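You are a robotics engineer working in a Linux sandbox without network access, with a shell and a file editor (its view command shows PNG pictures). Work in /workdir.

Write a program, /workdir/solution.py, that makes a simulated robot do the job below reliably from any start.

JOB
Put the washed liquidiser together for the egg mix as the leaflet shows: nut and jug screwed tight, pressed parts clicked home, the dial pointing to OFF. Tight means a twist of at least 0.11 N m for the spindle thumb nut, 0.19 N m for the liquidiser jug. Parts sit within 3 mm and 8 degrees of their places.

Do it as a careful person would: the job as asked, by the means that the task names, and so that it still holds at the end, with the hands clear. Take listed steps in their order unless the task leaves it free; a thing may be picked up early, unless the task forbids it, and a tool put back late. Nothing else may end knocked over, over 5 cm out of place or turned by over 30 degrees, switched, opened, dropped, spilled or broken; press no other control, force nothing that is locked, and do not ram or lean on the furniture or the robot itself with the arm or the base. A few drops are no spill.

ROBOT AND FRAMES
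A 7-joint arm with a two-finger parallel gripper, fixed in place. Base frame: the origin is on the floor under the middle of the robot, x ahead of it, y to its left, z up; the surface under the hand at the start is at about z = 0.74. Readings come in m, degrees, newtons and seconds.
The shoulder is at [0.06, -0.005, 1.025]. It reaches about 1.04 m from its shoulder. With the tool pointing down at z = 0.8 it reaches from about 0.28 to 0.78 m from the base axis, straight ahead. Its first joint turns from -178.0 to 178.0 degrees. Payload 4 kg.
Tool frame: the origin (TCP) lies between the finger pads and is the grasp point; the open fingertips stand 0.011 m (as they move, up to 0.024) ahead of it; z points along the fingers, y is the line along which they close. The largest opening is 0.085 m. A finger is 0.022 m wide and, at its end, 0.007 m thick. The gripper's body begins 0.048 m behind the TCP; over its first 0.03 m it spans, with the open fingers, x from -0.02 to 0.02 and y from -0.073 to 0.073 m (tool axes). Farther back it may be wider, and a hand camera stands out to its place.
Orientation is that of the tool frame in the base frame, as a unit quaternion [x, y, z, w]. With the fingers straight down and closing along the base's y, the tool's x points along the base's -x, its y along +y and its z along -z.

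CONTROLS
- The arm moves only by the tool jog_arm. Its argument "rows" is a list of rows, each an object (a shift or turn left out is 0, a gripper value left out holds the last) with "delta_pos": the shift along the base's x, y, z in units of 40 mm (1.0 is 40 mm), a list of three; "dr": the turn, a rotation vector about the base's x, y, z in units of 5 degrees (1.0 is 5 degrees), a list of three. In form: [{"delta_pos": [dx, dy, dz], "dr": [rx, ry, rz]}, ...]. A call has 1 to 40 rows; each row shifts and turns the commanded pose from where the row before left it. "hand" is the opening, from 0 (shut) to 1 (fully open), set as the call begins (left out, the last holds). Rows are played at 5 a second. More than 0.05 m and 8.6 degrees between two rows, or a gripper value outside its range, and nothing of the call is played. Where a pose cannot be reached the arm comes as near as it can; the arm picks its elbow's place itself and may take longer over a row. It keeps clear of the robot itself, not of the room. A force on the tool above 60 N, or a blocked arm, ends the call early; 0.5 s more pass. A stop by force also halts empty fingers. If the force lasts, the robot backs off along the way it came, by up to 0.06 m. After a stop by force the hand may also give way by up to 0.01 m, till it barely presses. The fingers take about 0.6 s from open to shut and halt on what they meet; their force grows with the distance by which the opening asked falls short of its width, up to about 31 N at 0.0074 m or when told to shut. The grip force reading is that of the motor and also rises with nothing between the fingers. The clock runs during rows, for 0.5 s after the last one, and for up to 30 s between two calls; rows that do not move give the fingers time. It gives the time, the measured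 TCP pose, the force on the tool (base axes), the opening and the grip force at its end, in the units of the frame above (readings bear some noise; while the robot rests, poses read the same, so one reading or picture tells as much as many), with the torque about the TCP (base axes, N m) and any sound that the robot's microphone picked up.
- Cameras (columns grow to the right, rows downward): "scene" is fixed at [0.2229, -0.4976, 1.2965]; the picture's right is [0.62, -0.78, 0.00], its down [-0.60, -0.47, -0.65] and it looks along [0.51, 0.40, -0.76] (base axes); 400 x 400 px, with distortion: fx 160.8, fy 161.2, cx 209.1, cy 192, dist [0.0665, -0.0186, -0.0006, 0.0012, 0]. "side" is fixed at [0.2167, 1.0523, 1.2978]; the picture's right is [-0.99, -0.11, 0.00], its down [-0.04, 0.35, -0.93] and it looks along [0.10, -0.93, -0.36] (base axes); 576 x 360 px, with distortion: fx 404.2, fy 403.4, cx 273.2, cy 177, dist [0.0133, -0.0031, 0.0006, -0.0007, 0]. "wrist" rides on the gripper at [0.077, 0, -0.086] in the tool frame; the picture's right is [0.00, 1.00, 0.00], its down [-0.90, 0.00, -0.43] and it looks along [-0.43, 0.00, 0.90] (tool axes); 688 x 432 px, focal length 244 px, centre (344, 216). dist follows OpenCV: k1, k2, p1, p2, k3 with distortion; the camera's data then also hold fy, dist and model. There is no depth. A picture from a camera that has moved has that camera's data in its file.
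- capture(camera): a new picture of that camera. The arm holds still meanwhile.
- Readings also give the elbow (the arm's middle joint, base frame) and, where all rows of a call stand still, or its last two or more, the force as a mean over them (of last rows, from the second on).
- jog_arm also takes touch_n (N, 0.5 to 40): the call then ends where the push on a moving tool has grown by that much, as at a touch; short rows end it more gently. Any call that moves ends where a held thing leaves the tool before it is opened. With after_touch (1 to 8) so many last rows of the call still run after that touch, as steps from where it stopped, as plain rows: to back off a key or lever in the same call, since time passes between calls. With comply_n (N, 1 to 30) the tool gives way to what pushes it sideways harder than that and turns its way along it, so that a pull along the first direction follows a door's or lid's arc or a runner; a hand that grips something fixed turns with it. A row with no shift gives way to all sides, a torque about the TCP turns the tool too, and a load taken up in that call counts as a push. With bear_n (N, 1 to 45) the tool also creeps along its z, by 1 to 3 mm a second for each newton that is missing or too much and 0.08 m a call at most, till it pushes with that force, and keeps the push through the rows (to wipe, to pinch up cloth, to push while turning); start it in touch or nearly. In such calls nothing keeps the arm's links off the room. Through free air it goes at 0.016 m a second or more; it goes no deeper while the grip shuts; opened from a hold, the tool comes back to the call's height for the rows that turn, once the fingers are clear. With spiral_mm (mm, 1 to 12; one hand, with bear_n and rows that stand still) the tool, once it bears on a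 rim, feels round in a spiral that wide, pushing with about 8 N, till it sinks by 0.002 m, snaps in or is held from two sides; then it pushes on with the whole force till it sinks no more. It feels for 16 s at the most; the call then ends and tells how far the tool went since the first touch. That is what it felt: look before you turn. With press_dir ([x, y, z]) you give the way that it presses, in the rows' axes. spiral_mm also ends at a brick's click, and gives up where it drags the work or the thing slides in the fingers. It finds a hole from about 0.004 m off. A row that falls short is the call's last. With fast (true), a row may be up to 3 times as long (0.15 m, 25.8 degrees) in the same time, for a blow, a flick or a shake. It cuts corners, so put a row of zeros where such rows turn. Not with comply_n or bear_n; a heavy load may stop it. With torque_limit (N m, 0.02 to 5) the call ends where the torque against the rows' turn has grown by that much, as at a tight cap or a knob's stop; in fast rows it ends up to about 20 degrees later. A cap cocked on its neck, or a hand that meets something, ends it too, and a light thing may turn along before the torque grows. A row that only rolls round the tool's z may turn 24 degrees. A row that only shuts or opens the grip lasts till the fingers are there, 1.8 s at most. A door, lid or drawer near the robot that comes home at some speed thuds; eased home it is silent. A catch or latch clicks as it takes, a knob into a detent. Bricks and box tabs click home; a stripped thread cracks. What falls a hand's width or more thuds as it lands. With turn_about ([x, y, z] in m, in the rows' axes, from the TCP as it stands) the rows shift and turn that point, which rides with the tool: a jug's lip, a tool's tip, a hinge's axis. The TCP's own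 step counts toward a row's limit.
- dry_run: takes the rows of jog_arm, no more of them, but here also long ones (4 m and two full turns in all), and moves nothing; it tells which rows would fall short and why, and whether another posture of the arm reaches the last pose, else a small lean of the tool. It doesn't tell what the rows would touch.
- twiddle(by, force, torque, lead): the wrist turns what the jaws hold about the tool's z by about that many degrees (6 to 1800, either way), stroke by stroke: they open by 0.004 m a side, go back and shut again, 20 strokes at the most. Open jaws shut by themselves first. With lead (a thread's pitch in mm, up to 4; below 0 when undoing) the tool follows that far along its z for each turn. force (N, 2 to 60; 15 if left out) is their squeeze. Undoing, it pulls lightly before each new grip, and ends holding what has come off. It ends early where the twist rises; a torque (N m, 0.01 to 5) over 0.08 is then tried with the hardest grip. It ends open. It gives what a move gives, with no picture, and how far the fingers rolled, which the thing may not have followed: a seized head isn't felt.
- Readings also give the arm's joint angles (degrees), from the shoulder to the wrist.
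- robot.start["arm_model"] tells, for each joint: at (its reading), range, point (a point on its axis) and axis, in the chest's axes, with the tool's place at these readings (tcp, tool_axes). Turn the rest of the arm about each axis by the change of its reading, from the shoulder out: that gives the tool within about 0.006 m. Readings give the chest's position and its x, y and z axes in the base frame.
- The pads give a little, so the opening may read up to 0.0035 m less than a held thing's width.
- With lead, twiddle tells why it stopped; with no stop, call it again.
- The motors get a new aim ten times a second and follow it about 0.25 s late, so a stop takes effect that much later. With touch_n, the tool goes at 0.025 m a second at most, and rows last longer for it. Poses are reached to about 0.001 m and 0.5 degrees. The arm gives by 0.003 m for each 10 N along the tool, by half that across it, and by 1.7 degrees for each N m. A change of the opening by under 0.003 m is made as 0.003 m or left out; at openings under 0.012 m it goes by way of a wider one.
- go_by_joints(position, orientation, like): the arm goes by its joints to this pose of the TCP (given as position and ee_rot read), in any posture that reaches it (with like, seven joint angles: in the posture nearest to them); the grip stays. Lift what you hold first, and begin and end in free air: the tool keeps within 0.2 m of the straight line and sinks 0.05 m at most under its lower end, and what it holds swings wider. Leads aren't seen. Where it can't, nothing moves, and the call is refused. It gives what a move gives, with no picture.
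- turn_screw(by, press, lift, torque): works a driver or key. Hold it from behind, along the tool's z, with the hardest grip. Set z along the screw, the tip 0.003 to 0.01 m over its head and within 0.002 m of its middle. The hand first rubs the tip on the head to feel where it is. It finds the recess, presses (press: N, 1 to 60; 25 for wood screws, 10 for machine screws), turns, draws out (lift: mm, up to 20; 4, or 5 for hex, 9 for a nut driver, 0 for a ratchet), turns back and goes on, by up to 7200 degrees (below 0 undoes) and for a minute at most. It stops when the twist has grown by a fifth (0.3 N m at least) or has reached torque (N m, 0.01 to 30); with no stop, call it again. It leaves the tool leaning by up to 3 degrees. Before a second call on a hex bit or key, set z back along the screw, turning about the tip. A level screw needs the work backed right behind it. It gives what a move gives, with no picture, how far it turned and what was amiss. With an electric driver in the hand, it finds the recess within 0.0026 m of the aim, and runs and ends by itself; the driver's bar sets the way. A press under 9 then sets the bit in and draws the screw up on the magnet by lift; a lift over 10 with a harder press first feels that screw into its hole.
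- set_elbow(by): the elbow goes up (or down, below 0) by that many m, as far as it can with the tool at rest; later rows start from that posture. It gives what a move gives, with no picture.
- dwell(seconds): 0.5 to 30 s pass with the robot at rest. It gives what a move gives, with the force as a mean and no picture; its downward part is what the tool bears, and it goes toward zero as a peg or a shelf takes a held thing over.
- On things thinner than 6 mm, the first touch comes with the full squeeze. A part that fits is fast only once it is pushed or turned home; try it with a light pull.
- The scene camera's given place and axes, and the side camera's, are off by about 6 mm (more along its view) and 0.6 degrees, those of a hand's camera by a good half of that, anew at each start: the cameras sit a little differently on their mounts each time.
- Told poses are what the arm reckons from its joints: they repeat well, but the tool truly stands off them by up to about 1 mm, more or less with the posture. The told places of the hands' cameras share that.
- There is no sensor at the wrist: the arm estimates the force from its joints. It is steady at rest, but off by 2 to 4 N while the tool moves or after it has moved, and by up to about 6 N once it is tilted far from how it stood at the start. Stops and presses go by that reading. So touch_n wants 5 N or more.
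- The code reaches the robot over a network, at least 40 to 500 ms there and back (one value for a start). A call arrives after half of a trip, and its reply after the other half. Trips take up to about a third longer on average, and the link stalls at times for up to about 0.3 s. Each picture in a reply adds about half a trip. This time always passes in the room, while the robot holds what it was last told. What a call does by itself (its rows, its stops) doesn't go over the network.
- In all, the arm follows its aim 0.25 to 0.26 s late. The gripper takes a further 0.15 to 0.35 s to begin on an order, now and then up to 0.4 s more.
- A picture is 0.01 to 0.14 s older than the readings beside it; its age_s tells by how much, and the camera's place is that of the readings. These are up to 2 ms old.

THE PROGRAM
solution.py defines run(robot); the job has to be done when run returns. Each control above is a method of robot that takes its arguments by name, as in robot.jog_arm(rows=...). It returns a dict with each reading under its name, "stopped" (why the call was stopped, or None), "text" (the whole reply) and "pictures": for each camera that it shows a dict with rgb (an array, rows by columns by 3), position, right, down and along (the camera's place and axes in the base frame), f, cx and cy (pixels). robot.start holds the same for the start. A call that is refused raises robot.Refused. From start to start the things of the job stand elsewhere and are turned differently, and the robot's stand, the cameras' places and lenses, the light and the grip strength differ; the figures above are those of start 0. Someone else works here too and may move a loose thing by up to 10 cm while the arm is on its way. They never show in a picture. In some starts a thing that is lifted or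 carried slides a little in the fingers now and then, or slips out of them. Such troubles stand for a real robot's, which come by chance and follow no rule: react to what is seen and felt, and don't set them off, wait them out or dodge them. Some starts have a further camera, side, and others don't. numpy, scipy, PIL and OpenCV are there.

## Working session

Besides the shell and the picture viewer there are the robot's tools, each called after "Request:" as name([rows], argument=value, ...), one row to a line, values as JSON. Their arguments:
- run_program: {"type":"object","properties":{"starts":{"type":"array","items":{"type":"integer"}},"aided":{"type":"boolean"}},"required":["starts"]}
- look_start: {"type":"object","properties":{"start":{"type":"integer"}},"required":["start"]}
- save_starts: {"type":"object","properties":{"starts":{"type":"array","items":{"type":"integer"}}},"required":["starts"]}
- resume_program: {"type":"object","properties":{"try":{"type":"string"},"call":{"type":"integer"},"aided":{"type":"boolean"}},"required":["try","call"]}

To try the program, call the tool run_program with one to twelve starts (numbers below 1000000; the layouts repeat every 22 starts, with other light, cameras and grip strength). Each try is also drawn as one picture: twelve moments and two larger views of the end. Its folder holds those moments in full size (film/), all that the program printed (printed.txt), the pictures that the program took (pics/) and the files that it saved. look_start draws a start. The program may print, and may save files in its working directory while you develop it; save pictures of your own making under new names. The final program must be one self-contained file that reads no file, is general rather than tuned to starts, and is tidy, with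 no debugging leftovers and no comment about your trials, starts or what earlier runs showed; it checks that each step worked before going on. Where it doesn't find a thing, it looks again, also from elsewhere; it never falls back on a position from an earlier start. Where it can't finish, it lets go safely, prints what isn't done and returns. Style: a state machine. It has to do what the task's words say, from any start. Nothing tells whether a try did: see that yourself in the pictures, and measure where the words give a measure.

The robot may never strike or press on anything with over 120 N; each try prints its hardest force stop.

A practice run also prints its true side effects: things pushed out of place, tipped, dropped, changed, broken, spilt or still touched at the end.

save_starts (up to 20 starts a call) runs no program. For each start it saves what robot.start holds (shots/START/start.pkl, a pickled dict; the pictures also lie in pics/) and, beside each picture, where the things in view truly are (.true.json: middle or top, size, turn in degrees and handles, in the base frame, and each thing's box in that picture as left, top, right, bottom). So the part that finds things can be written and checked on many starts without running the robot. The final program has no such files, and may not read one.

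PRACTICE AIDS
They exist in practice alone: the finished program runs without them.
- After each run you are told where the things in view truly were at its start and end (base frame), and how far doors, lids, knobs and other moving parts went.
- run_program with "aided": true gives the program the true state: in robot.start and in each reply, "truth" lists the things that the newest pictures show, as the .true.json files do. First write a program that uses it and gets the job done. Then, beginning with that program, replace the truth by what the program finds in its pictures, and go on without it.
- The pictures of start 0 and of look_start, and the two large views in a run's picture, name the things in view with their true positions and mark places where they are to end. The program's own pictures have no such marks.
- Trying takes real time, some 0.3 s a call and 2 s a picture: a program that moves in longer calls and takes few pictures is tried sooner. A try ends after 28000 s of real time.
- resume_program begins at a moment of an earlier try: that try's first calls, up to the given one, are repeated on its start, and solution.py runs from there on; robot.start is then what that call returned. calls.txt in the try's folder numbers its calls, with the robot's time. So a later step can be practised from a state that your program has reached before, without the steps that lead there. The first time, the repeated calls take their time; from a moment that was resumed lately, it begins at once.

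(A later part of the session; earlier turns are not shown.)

```bash
cd /workdir && ls && wc -l src/*.py && cat build.sh
```

```text
build.sh
cl.py
col.py
crops.py
dv.py
e1.py
e10.py
e2.py
e3.py
e4.py
e5.py
e6.py
e7.py
e8.py
e9.py
ed.py
ev.py
exp1.py
fit3.npy
fitb.py
geo.py
hough.py
lay.py
lug.py
mont.py
off.py
ov.py
pics
pr.sh
runs
shots
side.py
sm.py
solution.py
src
start0
sur.py
sv.py
t.py
t2.py
tj.py
tl.py
tl2.py
trk.py
tv.py
tv2.py
v
xlib.py
  381 src/1_model.py
  351 src/2_vision.py
  175 src/3_arm.py
  683 src/4_job.py
   84 src/dev.py
 1674 total
#!/bin/bash
# ./build.sh final | dev [runs/X/stNNNN_state.pkl]
cat src/1_model.py src/2_vision.py src/3_arm.py src/4_job.py > solution.py
if [ "$1" != final ]; then
  cat src/dev.py >> solution.py
  python - "${@:2}" <<'PY'
import re,sys,base64,zlib
s=open('src/4_job.py').read();s=s[s.index('# ---- states'):]
n=[m for m in re.findall(r'    def (\w+)\(self\):',s) if re.search(r'self\.'+m+r'\b(?!\()',open('src/4_job.py').read())]
with open('solution.py','a') as f:
    f.write(f'STATE_NAMES={n}\n')
    f.write(f'RESUME={[base64.b64encode(zlib.compress(open(a,"rb").read())) for a in sys.argv[1:]]}\n')
PY
fi
python -c "import ast;ast.parse(open('solution.py').read())"
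```

```bash
cd /workdir && cat src/4_job.py
```

```text
# ---------------------------------------------------------------------------- the table

class Table:
    """What has been seen on the table, and where it is bare."""
    CELL = 0.01
    ROLLING = 0.2  # how far from the other parts a fallen one is looked for

    def __init__(self):
        self.sightings = []
        ticks = np.arange(-1.2, 1.2, self.CELL)
        self.grid = np.stack(np.meshgrid(ticks, ticks, [TABLE]), -1)[:, :, 0]
        self.bare = np.zeros(self.grid.shape[:2], bool)
        self.outline = None
        self.fallen = set()  # the kinds of which a part may no longer be upright

    def note(self, view, close=False):
        """Takes in a view and gives its sightings. A close look overrules what was known."""
        wood = (view.paints['wood'] * view.unhidden(10)).astype(np.float32)
        self.bare |= (sample(wood, view.project(self.grid)) > 0.99) & (view.slant(self.grid) < 60)
        fresh = [new for new in view.find_all(self.fallen) if new.kind not in self.fallen
                 or cv2.pointPolygonTest(self.outline, new.middle[:2], True) > -self.ROLLING]
        if close:
            self.sightings = [old for old in self.sightings if old.kind is JUG or sample(
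                wood, view.project(old.pose @ circle(0.8 * old.kind.radius, 0.005))).mean() < 0.9]
        for new in fresh:
            near = [old for old in self.sightings if span(old.middle - new.middle) < 0.02]
            score = new.score * cos(view.slant(new.middle)) + sum(old.score for old in near if old.kind is new.kind)
            overruled = close and view.slant(new.middle) < 25
            self.sightings = [old for old in self.sightings
                              if not (old in near and (overruled or old.kind is new.kind))
                              and not old.kind is new.kind is JUG]
            self.sightings.append(Sighting(new.kind, new.pose, score))
        return fresh

    def expect(self, kind, pose):
        """Makes this the first place to look for a part."""
        self.sightings.append(Sighting(kind, pose, 1 + sum(s.score for s in self.likeliest(kind))))

    def forget(self, kind, pose):
        """Drops all that was seen on the place of a part."""
        place, radius = middle_of(kind, pose), max(kind.radius, 0.012)
        self.sightings = [old for old in self.sightings if span(old.middle - place) > radius]

    def likeliest(self, kind):
        return best_first(sighting for sighting in self.sightings if sighting.kind is kind)[:kind.count]

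    def mark_out(self):
        """The ground that the parts span is table, also where they hide it."""
        parts = [sighting for kind in (BASE, *PARTS) for sighting in self.likeliest(kind)]
        self.outline = hull(np.array([part.pose.p[:2] for part in parts]))
        self.bare |= clearance(self.grid, [b for part in parts for b in blocks_of(part.kind, part.pose)]) < 0.02

    def blocks(self):
        return [b for s in self.sightings if s.kind is not BASE for b in blocks_of(s.kind, s.pose)]

    def headroom(self, points):
        """How far points stay over unknown things such as the leaflet, taken as steep hills."""
        hills = np.minimum(2 * self.CELL * ndimage.distance_transform_edt(~self.bare), 0.28)
        heights = sample(hills.astype(np.float32), (points - self.grid[0, 0])[..., :2] / self.CELL)
        return np.where(heights > 0.01, points[..., 2] - TABLE - heights, 1.0)

    def room(self, blocks):
        """Places among the parts, and the free radius round each."""
        inside = np.zeros(self.bare.shape, np.uint8)
        cv2.fillConvexPoly(inside, ((self.outline - self.grid[0, 0, :2]) / self.CELL).astype(np.int32), 1)
        places = self.grid[inside > 0]
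        to_unknown = self.CELL * ndimage.distance_transform_edt(self.bare)[inside > 0]
        to_outline = self.CELL * ndimage.distance_transform_edt(inside)[inside > 0]
        return places, np.minimum.reduce([clearance(places, blocks), to_unknown, to_outline + 0.05])


# ---------------------------------------------------------------------------- the job

class Job:
    """The state machine. Each state is a method that gives the next state, or None at the end."""
    ATTEMPTS = 14          # grips for one step
    SEARCHES = 3           # sweeps of the table for one step
    BASE_VIEWS = (-140, 0, 0), (-80, 0.13, 0.02), (0, 0, 0.07), (80, 0.13, 0.02), (140, 0, 0)
    HOVER = 0.006          # between a held part and the top of what it goes onto
    NUT_TORQUE, NUT_PITCH = 0.2, 0.001
    JUG_TORQUE, JUG_PITCH = 0.3, 0.004
    JUG_RUN = 344          # how far the jug turns freely on its thread

    def __init__(self, robot):
        self.robot, self.arm, self.table = robot, Arm(robot), Table()
        self.optics, self.mounts = Optics(None), []
        self.base, self.calibrated = None, False
        self.fitted = {}       # the steps that are done, with each part's pose on the base
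        self.step = None       # the step whose part is being handled
        self.early = False     # that part is only being brought nearer
        self.brought = set()
        self.part = None       # its pose when it was last at rest
        self.hold = None       # its pose in the tool frame, while it is held
        self.grip, self.fits = None, False
        self.seated = None     # the height of the TCP with the part on its seat
        self.turned = 0        # how far it has been screwed on
        self.barred = []       # tool poses that the hand did not get to
        self.counts = Counter()
        self.trouble = None

    def run(self):
        state = self.begin
        while state:
            try:
                state = state()
            except Slipped:
                state = self.lost
            except (Blocked, self.robot.Refused) as error:
                state = self.retry('moves', 6, self.back_off, f'the arm could not move ({error})')

    def retry(self, what, limit, state, trouble):
        """Gives a state, unless this step has needed it too often."""
        self.counts[self.step, what] += 1
        return state if self.counts[self.step, what] <= limit else self.give_up(trouble)

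    def try_grip(self, state):
        return self.retry('grips', self.ATTEMPTS, state, f'the {self.kind.name} could not be fitted')

    def look_again(self):
        return self.retry('looks', 25, self.locate, f'the {self.kind.name} was not found')

    def give_up(self, trouble):
        """Gives the next way of ending that hasn't been tried."""
        self.trouble = self.trouble or trouble
        self.counts['endings'] += 1
        return {1: self.back_off, 2: self.lower}.get(self.counts['endings'], self.report)

    @property
    def kind(self):
        return self.step.kind

    @property
    def fastened(self):
        """Whether the part has clicked home or is on its thread."""
        return self.arm.clicked or self.turned > 0

    @property
    def level(self):
        """The TCP's height for going from place to place."""
        tallest = max([0.155] + [step.seat[2] + step.kind.height for step in STEPS
                                 if step in self.fitted or step is self.step and self.fastened])
        return TABLE + tallest + 0.045 + (self.kind.grip_height if self.hold else 0)

    def open_wide(self):
        if self.arm.opening < WIDE_OPEN - 0.005:
            self.arm.move(self.arm.raised(self.arm.aim, self.level))
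            self.arm.set_hand(WIDE_OPEN)

    def let_go(self, opening):
        self.hold = None
        self.arm.set_hand(opening)
        self.arm.move(self.arm.within_reach(self.arm.aim @ Pose(-0.045 * Z)), stride=0.015)

    # ---- looking

    def look(self):
        view = View(self.robot.capture(camera='wrist')['pictures']['wrist'], self.arm.opening, self.optics)
        if not self.calibrated:
            self.mounts.append(self.arm.pose.inverse() @ view.told)
            self.optics.mount = Pose(np.mean([mount.p for mount in self.mounts], axis=0),
                                     Rotation.from_matrix([mount.R for mount in self.mounts]).mean().as_matrix())
        return view

    def look_down_on(self, place):
        """Takes a view from over a place."""
        azimuth, distance = self.arm.azimuth(place), np.clip(self.arm.distance(place), 0.38, 0.8)
        R = facing(azimuth, np.interp(distance, (0.4, 0.7), (10, 25)))
        spot = self.arm.place(azimuth, distance, self.level) - R @ self.optics.mount.p * FLAT
        self.arm.travel(self.arm.within_reach(Pose(spot, R)), self.level)
        return self.look()

    def measure(self, view, pose, reach, least=0.065):
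        """The part's exact pose from a rough one, or None if it isn't there. The reach is along
        the tool's x and y."""
        axes = turn(Z, bearing(view.tool.R[:, 1]) + 90)
        sighting = view.align(self.kind, pose, reach, axes=axes)
        if sighting.score < least:
            return None
        if self.kind is COLLAR or self.kind is STAR and not self.hold:
            return view.along_lugs(self.kind, sighting.pose, 10 if self.hold else self.kind.period / 2)
        return view.along_mark(sighting.pose) if self.kind is DIAL and pose.tilt < 10 else sighting.pose

    def refit_base(self, view):
        """Follows the base, which is loose. Gives False if the view doesn't show it in its place."""
        sighting = view.align(BASE, self.base, 4 * MM, 2)
        if sighting.score > 0.08:
            self.base = sighting.pose
        return sighting.score > 0.08

    def seat(self, step):
        """The seat in the room. The parts on the spindle follow the collar's small play."""
        place = np.array(step.seat)
        for done, pose in self.fitted.items():
            if done.kind in (COLLAR, RING, JUG, LID):
                place[:2] = pose.p[:2]
        return self.base @ Pose(place).turned(step.yaw)

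    # ---- planning

    def base_blocks(self, steps):
        pins = [block(self.seat(step), *PIN) for step in STEPS if step.seat[2] <= DECK and step is not self.step]
        return blocks_of(BASE, self.base) + pins + [b for step in steps for b in blocks_of(
            step.kind, self.base @ self.fitted.get(step, Pose(step.seat)))]

    def cost(self, tools, opening, blocks, wanted, headroom=0.035):
        """For each tool pose: low if it is roomy and easy on the wrist, infinite if out of reach."""
        hand = hand_points(opening)
        points = np.array([np.vstack([tool @ hand, self.arm.forearm_points(tool)]) for tool in tools])
        gaps = np.where(points[..., 2].min(1) < TABLE - MM, 0, clearance(points, blocks).min(1))
        cramped = np.maximum(1 - gaps / wanted, 0)
        overhung = np.clip(-self.table.headroom(points).min(1) / 0.03, 0, 3)
        rolls = np.array([self.arm.roll(tool) for tool in tools]) / 150
        reached = [self.arm.reaches(tool) and self.arm.reaches(tool.moved(headroom * Z)) for tool in tools]
        barred = [sum(span(tool.p - old.p) < 0.02 and tool.R[:, 0] @ old.R[:, 0] > 0.9 for old in self.barred)
                  for tool in tools]
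        return np.where(reached, 4 * cramped + 10 * (gaps < 0.5 * MM) + overhung + rolls ** 2
                        + np.multiply(3, barred), np.inf)

    def seat_cost(self, step, tools, grip):
        neighbours = [other for other in STEPS if other is not step and other.seat[2] <= DECK]
        cost = self.cost(tools, grip.release, self.base_blocks(neighbours), 0.005,
                         self.entry(step) + self.HOVER + 0.002)
        if step.kind is NUT:  # the wrist needs room to turn it clockwise
            cost += [abs(self.arm.roll(tool) - 70) / 50 for tool in tools]
        return cost

    @staticmethod
    def entry(step):
        """How far over its seat a part comes clear of the pin, spindle or rim that takes it."""
        if step.kind in (RING, DISC, STAR, NUT):
            return SPINDLE_TOP - step.seat[2]
        return {COLLAR: 0.018, JUG: 0.042}.get(step.kind, 0.012)

    def ways_to_seat(self, step, grip):
        """The tool poses that put a part on its seat with this grip."""
        return [self.seat(step).turned(angle) @ grip.tool for angle in range(0, 360, step.kind.period or 5)]

    def plan(self, step, part, steps_done):
        """Chooses a grip. Gives it, and whether it also serves for fitting the part."""
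        kind = step.kind
        blocks = self.table.blocks() + self.base_blocks(steps_done) + lug_blocks(kind, part)

        def ranked(grips):
            tools = [part @ grip.tool for grip in grips]
            costs = self.cost(tools, max(grip.approach for grip in grips), blocks, 0.012)
            costs += [(180 - tool.tilt) / 15 + grip.down.tilt / 7 for tool, grip in zip(tools, grips)]
            return [(costs[index], grips[index]) for index in np.argsort(costs) if np.isfinite(costs[index])]

        def upright(tilts, by_wall):
            choices = product(range(0, 360, 10), tilts, (1, -1) if by_wall else (0,))
            return ranked([grip_on(kind, *choice) for choice in choices])

        if part.tilt > 10 and kind is JUG:  # by the upper side of its rim, away from the handle
            direct = []
            indirect = [(cost, grip) for cost, grip in upright(range(-40, 50, 10), True)
                        if (part @ grip.tool @ (0.02 * Z))[2] > TABLE + 1.35 * JUG.radius]
        elif part.tilt > 10:
            headings = bearing(part.R[:, 2]) + np.arange(0, 360, 15 if part.tilt > 170 else 90)
            direct = []
            indirect = ranked([grip_on_fallen(kind, part, *choice) for choice in product(headings, TILTS)])
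        else:
            direct = [(cost + self.seat_cost(step, self.ways_to_seat(step, grip), grip).min(), grip)
                      for tilt in ((0, 5, 10, 15) if kind in (LID, STOPPER) else (0,))
                      for cost, grip in upright([tilt], kind is JUG)[:None if kind.period else 1]]
            indirect = upright(range(0, 55, 5), kind in WALL_RADIUS)
        choices = [(cost, grip, True) for cost, grip in direct] + [(cost + 8, grip, False) for cost, grip in indirect]
        cost, grip, fits = min(choices, key=lambda choice: choice[0], default=(np.inf, None, False))
        return (grip, fits) if np.isfinite(cost) else (None, False)

    def way_down(self):
        """The tool pose for setting the held part down where it can best be taken again."""
        kind, grip = self.kind, self.grip
        blocks = self.table.blocks() + self.base_blocks(self.fitted)
        places, room = self.table.room(blocks)
        wanted = kind.radius + (0.07 if kind is JUG or grip.down.tilt > 45 else 0.05)
        merit = (np.minimum(room, wanted) - 0.05 * span(places - self.arm.aim.p)
                 - np.maximum(np.abs(self.arm.distance(places) - 0.52) - 0.07, 0))
        top = bearing(grip.down.R[:, 2])
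        righting = [grip_on_fallen(kind, grip.down, *way) for way in ((top, TILTS[0]), (top + 180, TILTS[-1]))]
        choices = []
        for _ in range(8):
            spot = Pose(places[merit.argmax()])
< truncated lines 284-393 >
...oks for a fallen part on its seat, and on the base's deck and panel."""
        seat = self.seat(self.step)
        view = self.look_down_on(seat.p)
        self.refit_base(view)
        taken = [self.base @ pose.p for step, pose in self.fitted.items() if step.kind.paint == self.kind.paint]
        for top, level in zip(blocks_of(BASE, self.base), (TABLE + DECK, TABLE + PANEL)):
            for found in view.find_painted(self.kind.paint, [self.kind], level) if self.kind.radius < 0.025 else ():
                if (found.kind is self.kind and clearance(found.middle * FLAT, [top]) < 0
                        and span(found.middle - np.array([seat.p, *taken])).min() > 0.006):
                    self.part = found.pose
                    return self.inspect
        guess = Pose(seat.p + self.kind.travel * Z)
        found = view.align(self.kind, guess, 4 * MM, 30 if self.kind is STAR else 0)
        if found.score > 0.14 and not self.table.likeliest(self.kind)[self.kind.count - len(taken) - 1:]:
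            self.part = view.along_handle(found.pose) if self.kind is JUG else self.measure(view, found.pose, MM)
            if self.part:
                return self.approach
        return self.look_again()

    def inspect(self):
        """A fallen part may lie on its side or on its head: looks at it closely from two sides."""
        body = self.part @ hull_points(self.kind)
        place = middle_of(self.kind, self.part) * FLAT + body[:, 2].min() * Z
        over = place * FLAT + (body[:, 2].max() + 0.035) * Z
        tools = [self.arm.within_reach(Pose(over + rise * Z, facing(heading)) @ Pose((0.025 + 0.6 * rise) * X))
                 for rise in (0, 0.04, 0.08, 0.12) for heading in range(0, 360, 15)]
        costs = self.cost(tools, WIDE_OPEN, self.table.blocks() + self.base_blocks(self.fitted), 0.02, 0)
        costs += [50 * tool.p[2] for tool in tools]
        partners = np.roll(np.arange(len(tools)).reshape(4, -1), 6, axis=1).ravel()
        first = (costs + costs[partners]).argmin()
        views = []
        for index in (first, partners[first]):
            self.come_down(tools[index], 0)
            views.append(self.look())
        found = how_it_lies(views, self.kind, place)
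        self.part = found.pose if found.pose.tilt > 10 else self.measure(views[-1], found.pose, 2 * MM)
        if self.part and found.score > 1:
            return self.approach
        self.table.forget(self.kind, Pose(place))
        return self.look_again()

    def approach(self):
        """Chooses a grip and lowers the open fingers round the part."""
        self.table.forget(self.kind, self.part)
        self.grip, self.fits = self.plan(self.step, self.part, STEPS[:STEPS.index(self.step)])
        if self.early and not self.fits:
            self.grip, _ = self.plan(self.step, self.part, self.fitted)
        self.table.expect(self.kind, self.part)
        if self.early and self.fits:
            self.brought.add(self.step)
            return self.choose
        if not self.grip:
            return self.retry('plans', 1, self.locate, f'the {self.kind.name} is out of reach')
        tool = self.part @ self.grip.tool
        depth = min(self.kind.height - self.kind.grip_height, 0.025) + 0.015
        self.arm.set_hand(self.grip.approach)
        arrived = self.come_down(tool, depth, self.part.R[:, 2] if self.kind is JUG else Z)
        if arrived and self.arm.move(tool, stride=0.004, touch_n=7) and np.linalg.norm(self.arm.aim.p - tool.p) > MM:
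            self.barred.append(tool)
            arrived = False
        return self.try_grip(self.take if arrived else self.locate)

    def take(self):
        """Centres the fingers on the part, if it is still there, and grips it."""
        view = self.look()
        found = self.measure(view, self.part, 6 * MM)
        if found and view.apart(found, self.part) > 2 * MM:
            self.arm.move(self.arm.aim.moved(found.p - self.part.p), stride=0.003)
            self.part = found
            return self.try_grip(self.take)
        if found:
            self.arm.set_hand(self.grip.width if self.grip.width > self.grip.approach else 0)
            if abs(self.arm.opening - self.grip.width) < 0.0035:
                self.hold = view.tool.inverse() @ (found if self.fits else self.part)
                self.hold.p[1] = self.grip.tool.inverse().p[1]
                self.table.forget(self.kind, self.part)
                self.arm.lift(0.03, stride=0.015)
                return self.line_up if self.fits else self.put_down
            self.arm.set_hand(self.grip.approach)
        if self.part.tilt > 10:
            self.let_go(self.grip.approach)
        if self.counts[self.step, 'grips'] > 1:
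            self.table.fallen.add(self.kind)
        return self.locate

    def put_down(self):
        """Sets the held part on a free place within easy reach, to take it afresh."""
        tool = self.way_down()
        if not self.come_down(tool, 0.025) and self.arm.aim.p[2] > tool.p[2] + 0.03:
            self.table.note(self.look_down_on(tool.p), close=True)
            return self.retry('places', 3, self.put_down, f'no place was free for the {self.kind.name}')
        self.arm.touch_down(0.032)
        self.table.expect(self.kind, tool @ self.grip.tool.inverse())
        self.let_go(self.grip.approach)
        return self.back_off if self.trouble else self.locate

    def lost(self):
        """The part has slipped out: it will lie near the place under the hand."""
        self.hold = None
        if not self.fastened:
            self.table.fallen.add(self.kind)
            self.table.expect(self.kind, Pose(self.arm.pose.p * FLAT + TABLE * Z))
        return self.retry('slips', self.ATTEMPTS, self.back_off, f'the {self.kind.name} kept slipping')

    # ---- states: fitting a part

    def line_up(self):
        """Holds the part just over its seat, and measures both in one view."""
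        tools = self.ways_to_seat(self.step, self.grip)
        goal = tools[self.seat_cost(self.step, tools, self.grip).argmin()]
        if not self.come_down(goal, self.entry(self.step) + self.HOVER):
            return self.follow_base
        view = self.look()
        if not self.refit_base(view) and self.kind not in (LID, STOPPER):
            return self.follow_base
        expected = view.tool @ self.hold
        held = self.measure(view, expected, (7 * MM, 3 * MM if self.kind in WALL_RADIUS else 0), least=0.03)
        if not held or span(held.p - expected.p) > 2.5 * MM or abs(wrap(held.yaw - expected.yaw)) > 6:
            self.table.fallen.add(self.kind)
            return self.put_down
        # One view can't tell a slide across the fingers from one along them, so half of it counts.
        held = held.moved((expected.p - held.p) / 2)
        seat = self.seat(self.step)
        spin = wrap(seat.yaw - held.yaw, self.kind.period) if self.kind in (DIAL, COLLAR) else 0
        self.arm.move(self.arm.aim.moved((seat.p - held.p) * FLAT).turned(spin))
        self.seated = self.arm.aim.p[2] + seat.p[2] - held.p[2]
        return self.insert

    def follow_base(self):
        """Looks from above whether the base has moved. If it hasn't, the part has, in the fingers."""
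        for sighting in self.look_down_on(self.base.p).find_base():
            shift = span(sighting.pose @ self.step.seat - self.base @ self.step.seat)
            self.base = sighting.pose
            if shift > 3 * MM:
                return self.retry('follows', 3, self.line_up, 'the liquidiser base kept moving')
        return self.put_down

    def insert(self):
        """Lowers the part till it touches. If it stands too high it has missed; then it feels round."""
        above, slack = self.arm.aim, 0.002 if self.kind.fastening == 'rest' else 0.004
        for offset in [0 * Z, *circle(1.5 * MM, 0, 4)[[0, 2, 1, 3]]]:
            self.arm.move(above.moved(above.R @ offset * FLAT))
            touched = self.arm.touch_down(above.p[2] - self.seated + 0.006)
            if self.arm.clicked or touched and self.arm.pose.p[2] < self.seated + self.kind.travel + slack:
                self.part = self.arm.aim @ self.hold
                return {'press': self.press, 'rest': self.release,
                        'screw': self.screw_nut if self.kind is NUT else self.screw_jug}[self.kind.fastening]
            self.arm.lift(above.p[2] - self.arm.aim.p[2], stride=0.01)
            if not touched:
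                break
        self.table.fallen.add(self.kind)
        return self.put_down

    def press(self):
        """Pushes harder and harder, by aiming below the seat, till the part clicks."""
        for depth in (0.011, 0.004, 0.004):
            if not self.arm.clicked:
                self.arm.lift(-depth, stride=0.0015)
        self.arm.relax()
        if self.arm.clicked:
            return self.release
        self.arm.lift(0.02, stride=0.005)
        self.table.fallen.add(self.kind)
        return self.put_down

    def screw_nut(self):
        """Runs the nut down by two turns, or till the twist rises."""
        stopped = self.arm.call('twiddle', by=720, lead=self.NUT_PITCH / MM, torque=self.NUT_TORQUE)
        self.arm.aim = self.arm.pose
        self.turned += self.arm.reading['fingers rolled']
        self.let_go(self.grip.approach)
        if 'torque asked' in stopped and self.turned > 1080:
            return self.check
        return self.retry('strokes', 8, self.regrip_nut, 'the nut did not come tight')

    def regrip_nut(self):
        """Unwinds the wrist, and centres the open fingers on the nut again."""
        sunk = min(self.turned / 360 * self.NUT_PITCH, NUT.travel)
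        tool = (self.part @ self.grip.tool).moved(-sunk * Z)
        self.arm.swing(tool.moved(0.045 * Z))
        self.arm.touch_down(0.045, force=7)
        return self.screw_nut

    def screw_jug(self):
        """Turns the jug by its wall, at last slowly, till the torque stops it twice at one place."""
        stopped = False
        while self.jug_stroke(self.arm.aim) and self.arm.opening < JUG.width + 0.002:
            left = self.JUG_RUN - self.turned
            angle, stride = (4, 0.7) if stopped else (min(left, 156), 4) if left > 4 else (24, 0.7)
            before = self.arm.pose
            try:
                stopped = self.arm.screw(self.seat(self.step).p, min(angle, self.jug_stroke(self.arm.aim)),
                                         stride, self.JUG_PITCH, self.JUG_TORQUE)
            finally:
                angle = (before.yaw - self.arm.pose.yaw + 90) % 360 - 90
                self.turned += angle
                self.part = screwed(self.part, self.part.p, angle, self.JUG_PITCH)
            if stopped and angle < 1.5:
                if self.turned > self.JUG_RUN - 20:
                    return self.release
                break
        self.let_go(self.grip.release)
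        return self.retry('strokes', 15, self.regrip_jug, 'the jug did not come tight')

    def regrip_jug(self):
        """Takes the jug's wall where the next stroke is longest."""
        jug = Pose(self.seat(self.step).p * FLAT + self.part.p * Z).turned(self.part.yaw)
        grips = [grip_on(JUG, heading, 0, side) for heading, side in product(range(0, 360, 5), (1, -1))
                 if abs(wrap(heading + 90 * side)) > 35]
        grips = [grip for grip in grips if self.arm.reaches(jug @ grip.tool @ Pose(-0.035 * Z))
                 and self.arm.roll(jug @ grip.tool) < 140]
        self.grip = max(grips, default=self.grip, key=lambda grip: self.jug_stroke(jug @ grip.tool)
                        - 0.1 * abs(self.arm.roll(jug @ grip.tool) - 90))
        tool = jug @ self.grip.tool
        self.arm.set_hand(self.grip.approach)
        if self.arm.travel(tool @ Pose(-0.035 * Z), tool.p[2] + 0.05) or self.arm.move(tool, touch_n=7):
            raise Blocked('the fingers met the rim of the jug')
        self.arm.set_hand(0)
        self.hold = self.grip.tool.inverse()
        return self.screw_jug

    def release(self):
        if self.kind is RING:  # the fingers can draw well clear of it only above the spindle's boss
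            self.arm.set_hand(self.grip.release)
            self.arm.lift(0.008, stride=0.002)
        self.let_go(self.grip.approach if self.kind is RING else self.grip.release)
        return self.check

    def check(self):
        """Looks whether the part sits on its seat."""
        self.arm.set_hand(WIDE_OPEN)
        view = self.look()
        self.refit_base(view)
        seat = self.seat(self.step)
        expected = Pose(seat.p).turned(self.part.yaw)
        found = self.measure(view, expected, 5 * MM)
        if self.kind is RING and view.ring_sticks_out(seat):
            return self.retry('settlings', 4, self.settle_ring, 'the seal ring lies askew')
        askew = found and self.kind in (DIAL, COLLAR) and abs(wrap(found.yaw - seat.yaw, self.kind.period)) > 8
        if askew and self.kind is DIAL:
            return self.give_up('the dial does not point to OFF')
        if askew or not found or span(found.p - seat.p) > 3 * MM:
            if not self.fastened:
                self.table.fallen.add(self.kind)
                return self.search_base
            found = expected  # the click or the torque has shown that it is home
        self.fitted[self.step] = self.base.inverse() @ found
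        return self.choose

    def settle_ring(self):
        """Spreads the fingers in the ring, which centres it so that it drops into the collar."""
        seat = self.seat(self.step).p
        roll = 90 * (self.counts[self.step, 'settlings'] % 2) - 45
        self.arm.set_hand(self.grip.release)
        if self.come_down(Pose(seat) @ grip_on(RING, self.arm.azimuth(seat) + roll).tool, 0.05):
            self.arm.touch_down(0.05)
            self.arm.set_hand(self.grip.width)
        return self.release

    # ---- states: ending

    def back_off(self):
        """Gets the hand empty and clear; then goes on, unless the job is done or given up."""
        if self.hold and not self.fastened:
            return self.put_down
        if self.hold:
            self.let_go(self.grip.release)
        self.arm.move(self.arm.raised(self.arm.aim, self.level))
        if self.trouble or len(self.fitted) == len(STEPS):
            return self.report
        if self.fastened:
            return {NUT: self.regrip_nut, JUG: self.regrip_jug}.get(self.kind, self.check)
        return self.locate if self.base else self.survey

    def lower(self):
        """Sets a part down right where the hand is."""
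        if self.hold:
            self.arm.touch_down(self.arm.aim.p[2] - TABLE, force=7)
            self.let_go(self.grip.approach)
        return self.back_off

    def report(self):
        waiting = [step.kind.name for step in STEPS if step not in self.fitted]
        if waiting:
            print(f'Stopped: {self.trouble}. Not fitted: {", ".join(waiting)}.')
        else:
            print('The liquidiser is put together.')


def run(robot):
    Job(robot).run()
```

```bash
cd /workdir && sed -n 280,398p src/4_job.py
```

```text
        righting = [grip_on_fallen(kind, grip.down, *way) for way in ((top, TILTS[0]), (top + 180, TILTS[-1]))]
        choices = []
        for _ in range(8):
            spot = Pose(places[merit.argmax()])
            parts = [spot.turned(angle) @ grip.down for angle in range(0, 360, 15)]
            tools = [part @ grip.tool for part in parts]
            gaps = clearance(np.array([tool @ self.hold @ hull_points(kind) for tool in tools]), blocks).min(1)
            costs = self.cost(tools, grip.approach, blocks, 0.02) + 100 * (np.maximum(0.03 - gaps, 0) - merit.max())
            if grip.down.tilt > 45:
                costs += np.min([self.cost([part @ way.tool for part in parts], way.approach, blocks, 0.02)
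                                 for way in righting], 0).clip(max=20)
            choices += zip(costs, tools)
            merit[span(places - spot.p) < 0.05] = -1
        return min(choices, key=lambda choice: choice[0])[1]

    def jug_stroke(self, tool):
        """How far the arm can turn the jug from a tool pose."""
        for angle in range(0, 180, 4):
            pose = screwed(tool, self.seat(self.step).p, angle + 4, self.JUG_PITCH)
            if not self.arm.reaches(pose.moved(0.01 * Z)) or self.arm.roll(pose) < -135:
                break
        return angle

    def come_down(self, tool, height, up=Z):
        """Travels to a height over a tool pose. Gives False, and bars the pose, if that fails."""
        self.barred.append(tool)
        touched = self.arm.travel(tool.moved(height * up), self.level)
        if not touched:
            self.barred.pop()
        return not touched

    # ---- states: getting to know the table

    def begin(self):
        self.arm.set_hand(WIDE_OPEN)
        self.arm.lift(max(TABLE + 0.33 - self.arm.aim.p[2], 0))
        return self.survey

    def survey(self):
        """Sweeps the table in two arcs, which lie differently each time."""
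        offset = (0, 13, -13)[self.counts['surveys'] % 3]
        self.counts['surveys'] += 1
        self.arm.move(self.arm.raised(self.arm.aim, max(self.level, TABLE + 0.3)))
        views = []
        for azimuths, distance, tilt in (((-80, -50, -20, 10, 40), 0.40, 20), ((40, 10, -20, -50, -80), 0.62, 33)):
            for azimuth in np.add(azimuths, offset):
                self.arm.swing(Pose(self.arm.place(azimuth, distance, TABLE + 0.36), facing(azimuth, tilt)))
                views.append(self.look())
        if not self.calibrated:
            self.optics.wood = wood_colour(views)
        for view in views:
            self.table.note(view)
        return self.locate if self.base else self.find_base

    def find_base(self):
        """Looks at the base from several sides, which also calibrates the camera."""
        for sighting in self.table.likeliest(BASE):
            self.table.sightings.remove(sighting)
            views = [self.look_down_on(sighting.pose.p)]
            for sighting in views[0].find_base():
                middle = sighting.pose @ (-0.02 * Y)
                azimuth, distance = self.arm.azimuth(middle), self.arm.distance(middle)
                for roll, nearer, rise in self.BASE_VIEWS:
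                    spot = self.arm.place(azimuth, max(distance - nearer, 0.29), self.level + rise)
                    self.arm.swing(self.arm.within_reach(Pose(spot, facing(azimuth + roll))))
                    views.append(self.look())
                base, misfit = calibrate(views, sighting.pose, self.optics)
                if misfit < 0.5:
                    self.base, self.calibrated = base, True
                    if self.table.outline is None:
                        self.table.sightings.append(sighting)
                        self.table.mark_out()
                    self.table.sightings = [s for s in self.table.sightings if s.kind is not BASE]
                    return self.choose
                self.optics.error = Pose(0 * Z)
        return self.retry('searches', self.SEARCHES, self.survey, 'the liquidiser base was not found')

    def choose(self):
        """Takes up the next step. Before the jug goes on, it brings in what the jug would bar."""
        waiting = [step for step in STEPS if step not in self.fitted]
        if not waiting:
            return self.back_off
        self.step, self.early = waiting[0], False
        self.arm.clicked, self.turned = False, 0
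        if self.kind is JUG:
            for step in waiting[1:]:
                if step not in self.brought:
                    self.step, self.early = step, True
        return self.locate

    # ---- states: taking a part

    def locate(self):
        """Looks straight down on where the part was last seen."""
        self.open_wide()
        for sighting in self.table.likeliest(self.kind)[:1]:
            view = self.look_down_on(sighting.middle)
            self.table.sightings.remove(sighting)
            for found in self.table.note(view, close=True):
                if found.kind is self.kind and span(found.middle - sighting.middle) < 0.02:
                    if self.kind in self.table.fallen and self.kind.rests and self.kind is not JUG:
                        self.part = found.pose
                        return self.inspect
                    self.part = self.measure(view, found.pose, 2 * MM)
                    if self.part:
                        return self.approach
                    self.table.forget(self.kind, found.pose)
            if self.kind in self.table.fallen and span(sighting.middle - self.base.p) < 0.15:
                return self.search_base
            return self.look_again()
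        return self.retry('searches', self.SEARCHES, self.survey, f'the {self.kind.name} was not found')

    def search_base(self):
        """Looks for a fallen part on its seat, and on the base's deck and panel."""
        seat = self.seat(self.step)
        view = self.look_down_on(seat.p)
        self.refit_base(view)
        taken = [self.base @ pose.p for step, pose in self.fitted.items() if step.kind.paint == self.kind.paint]
        for top, level in zip(blocks_of(BASE, self.base), (TABLE + DECK, TABLE + PANEL)):
```

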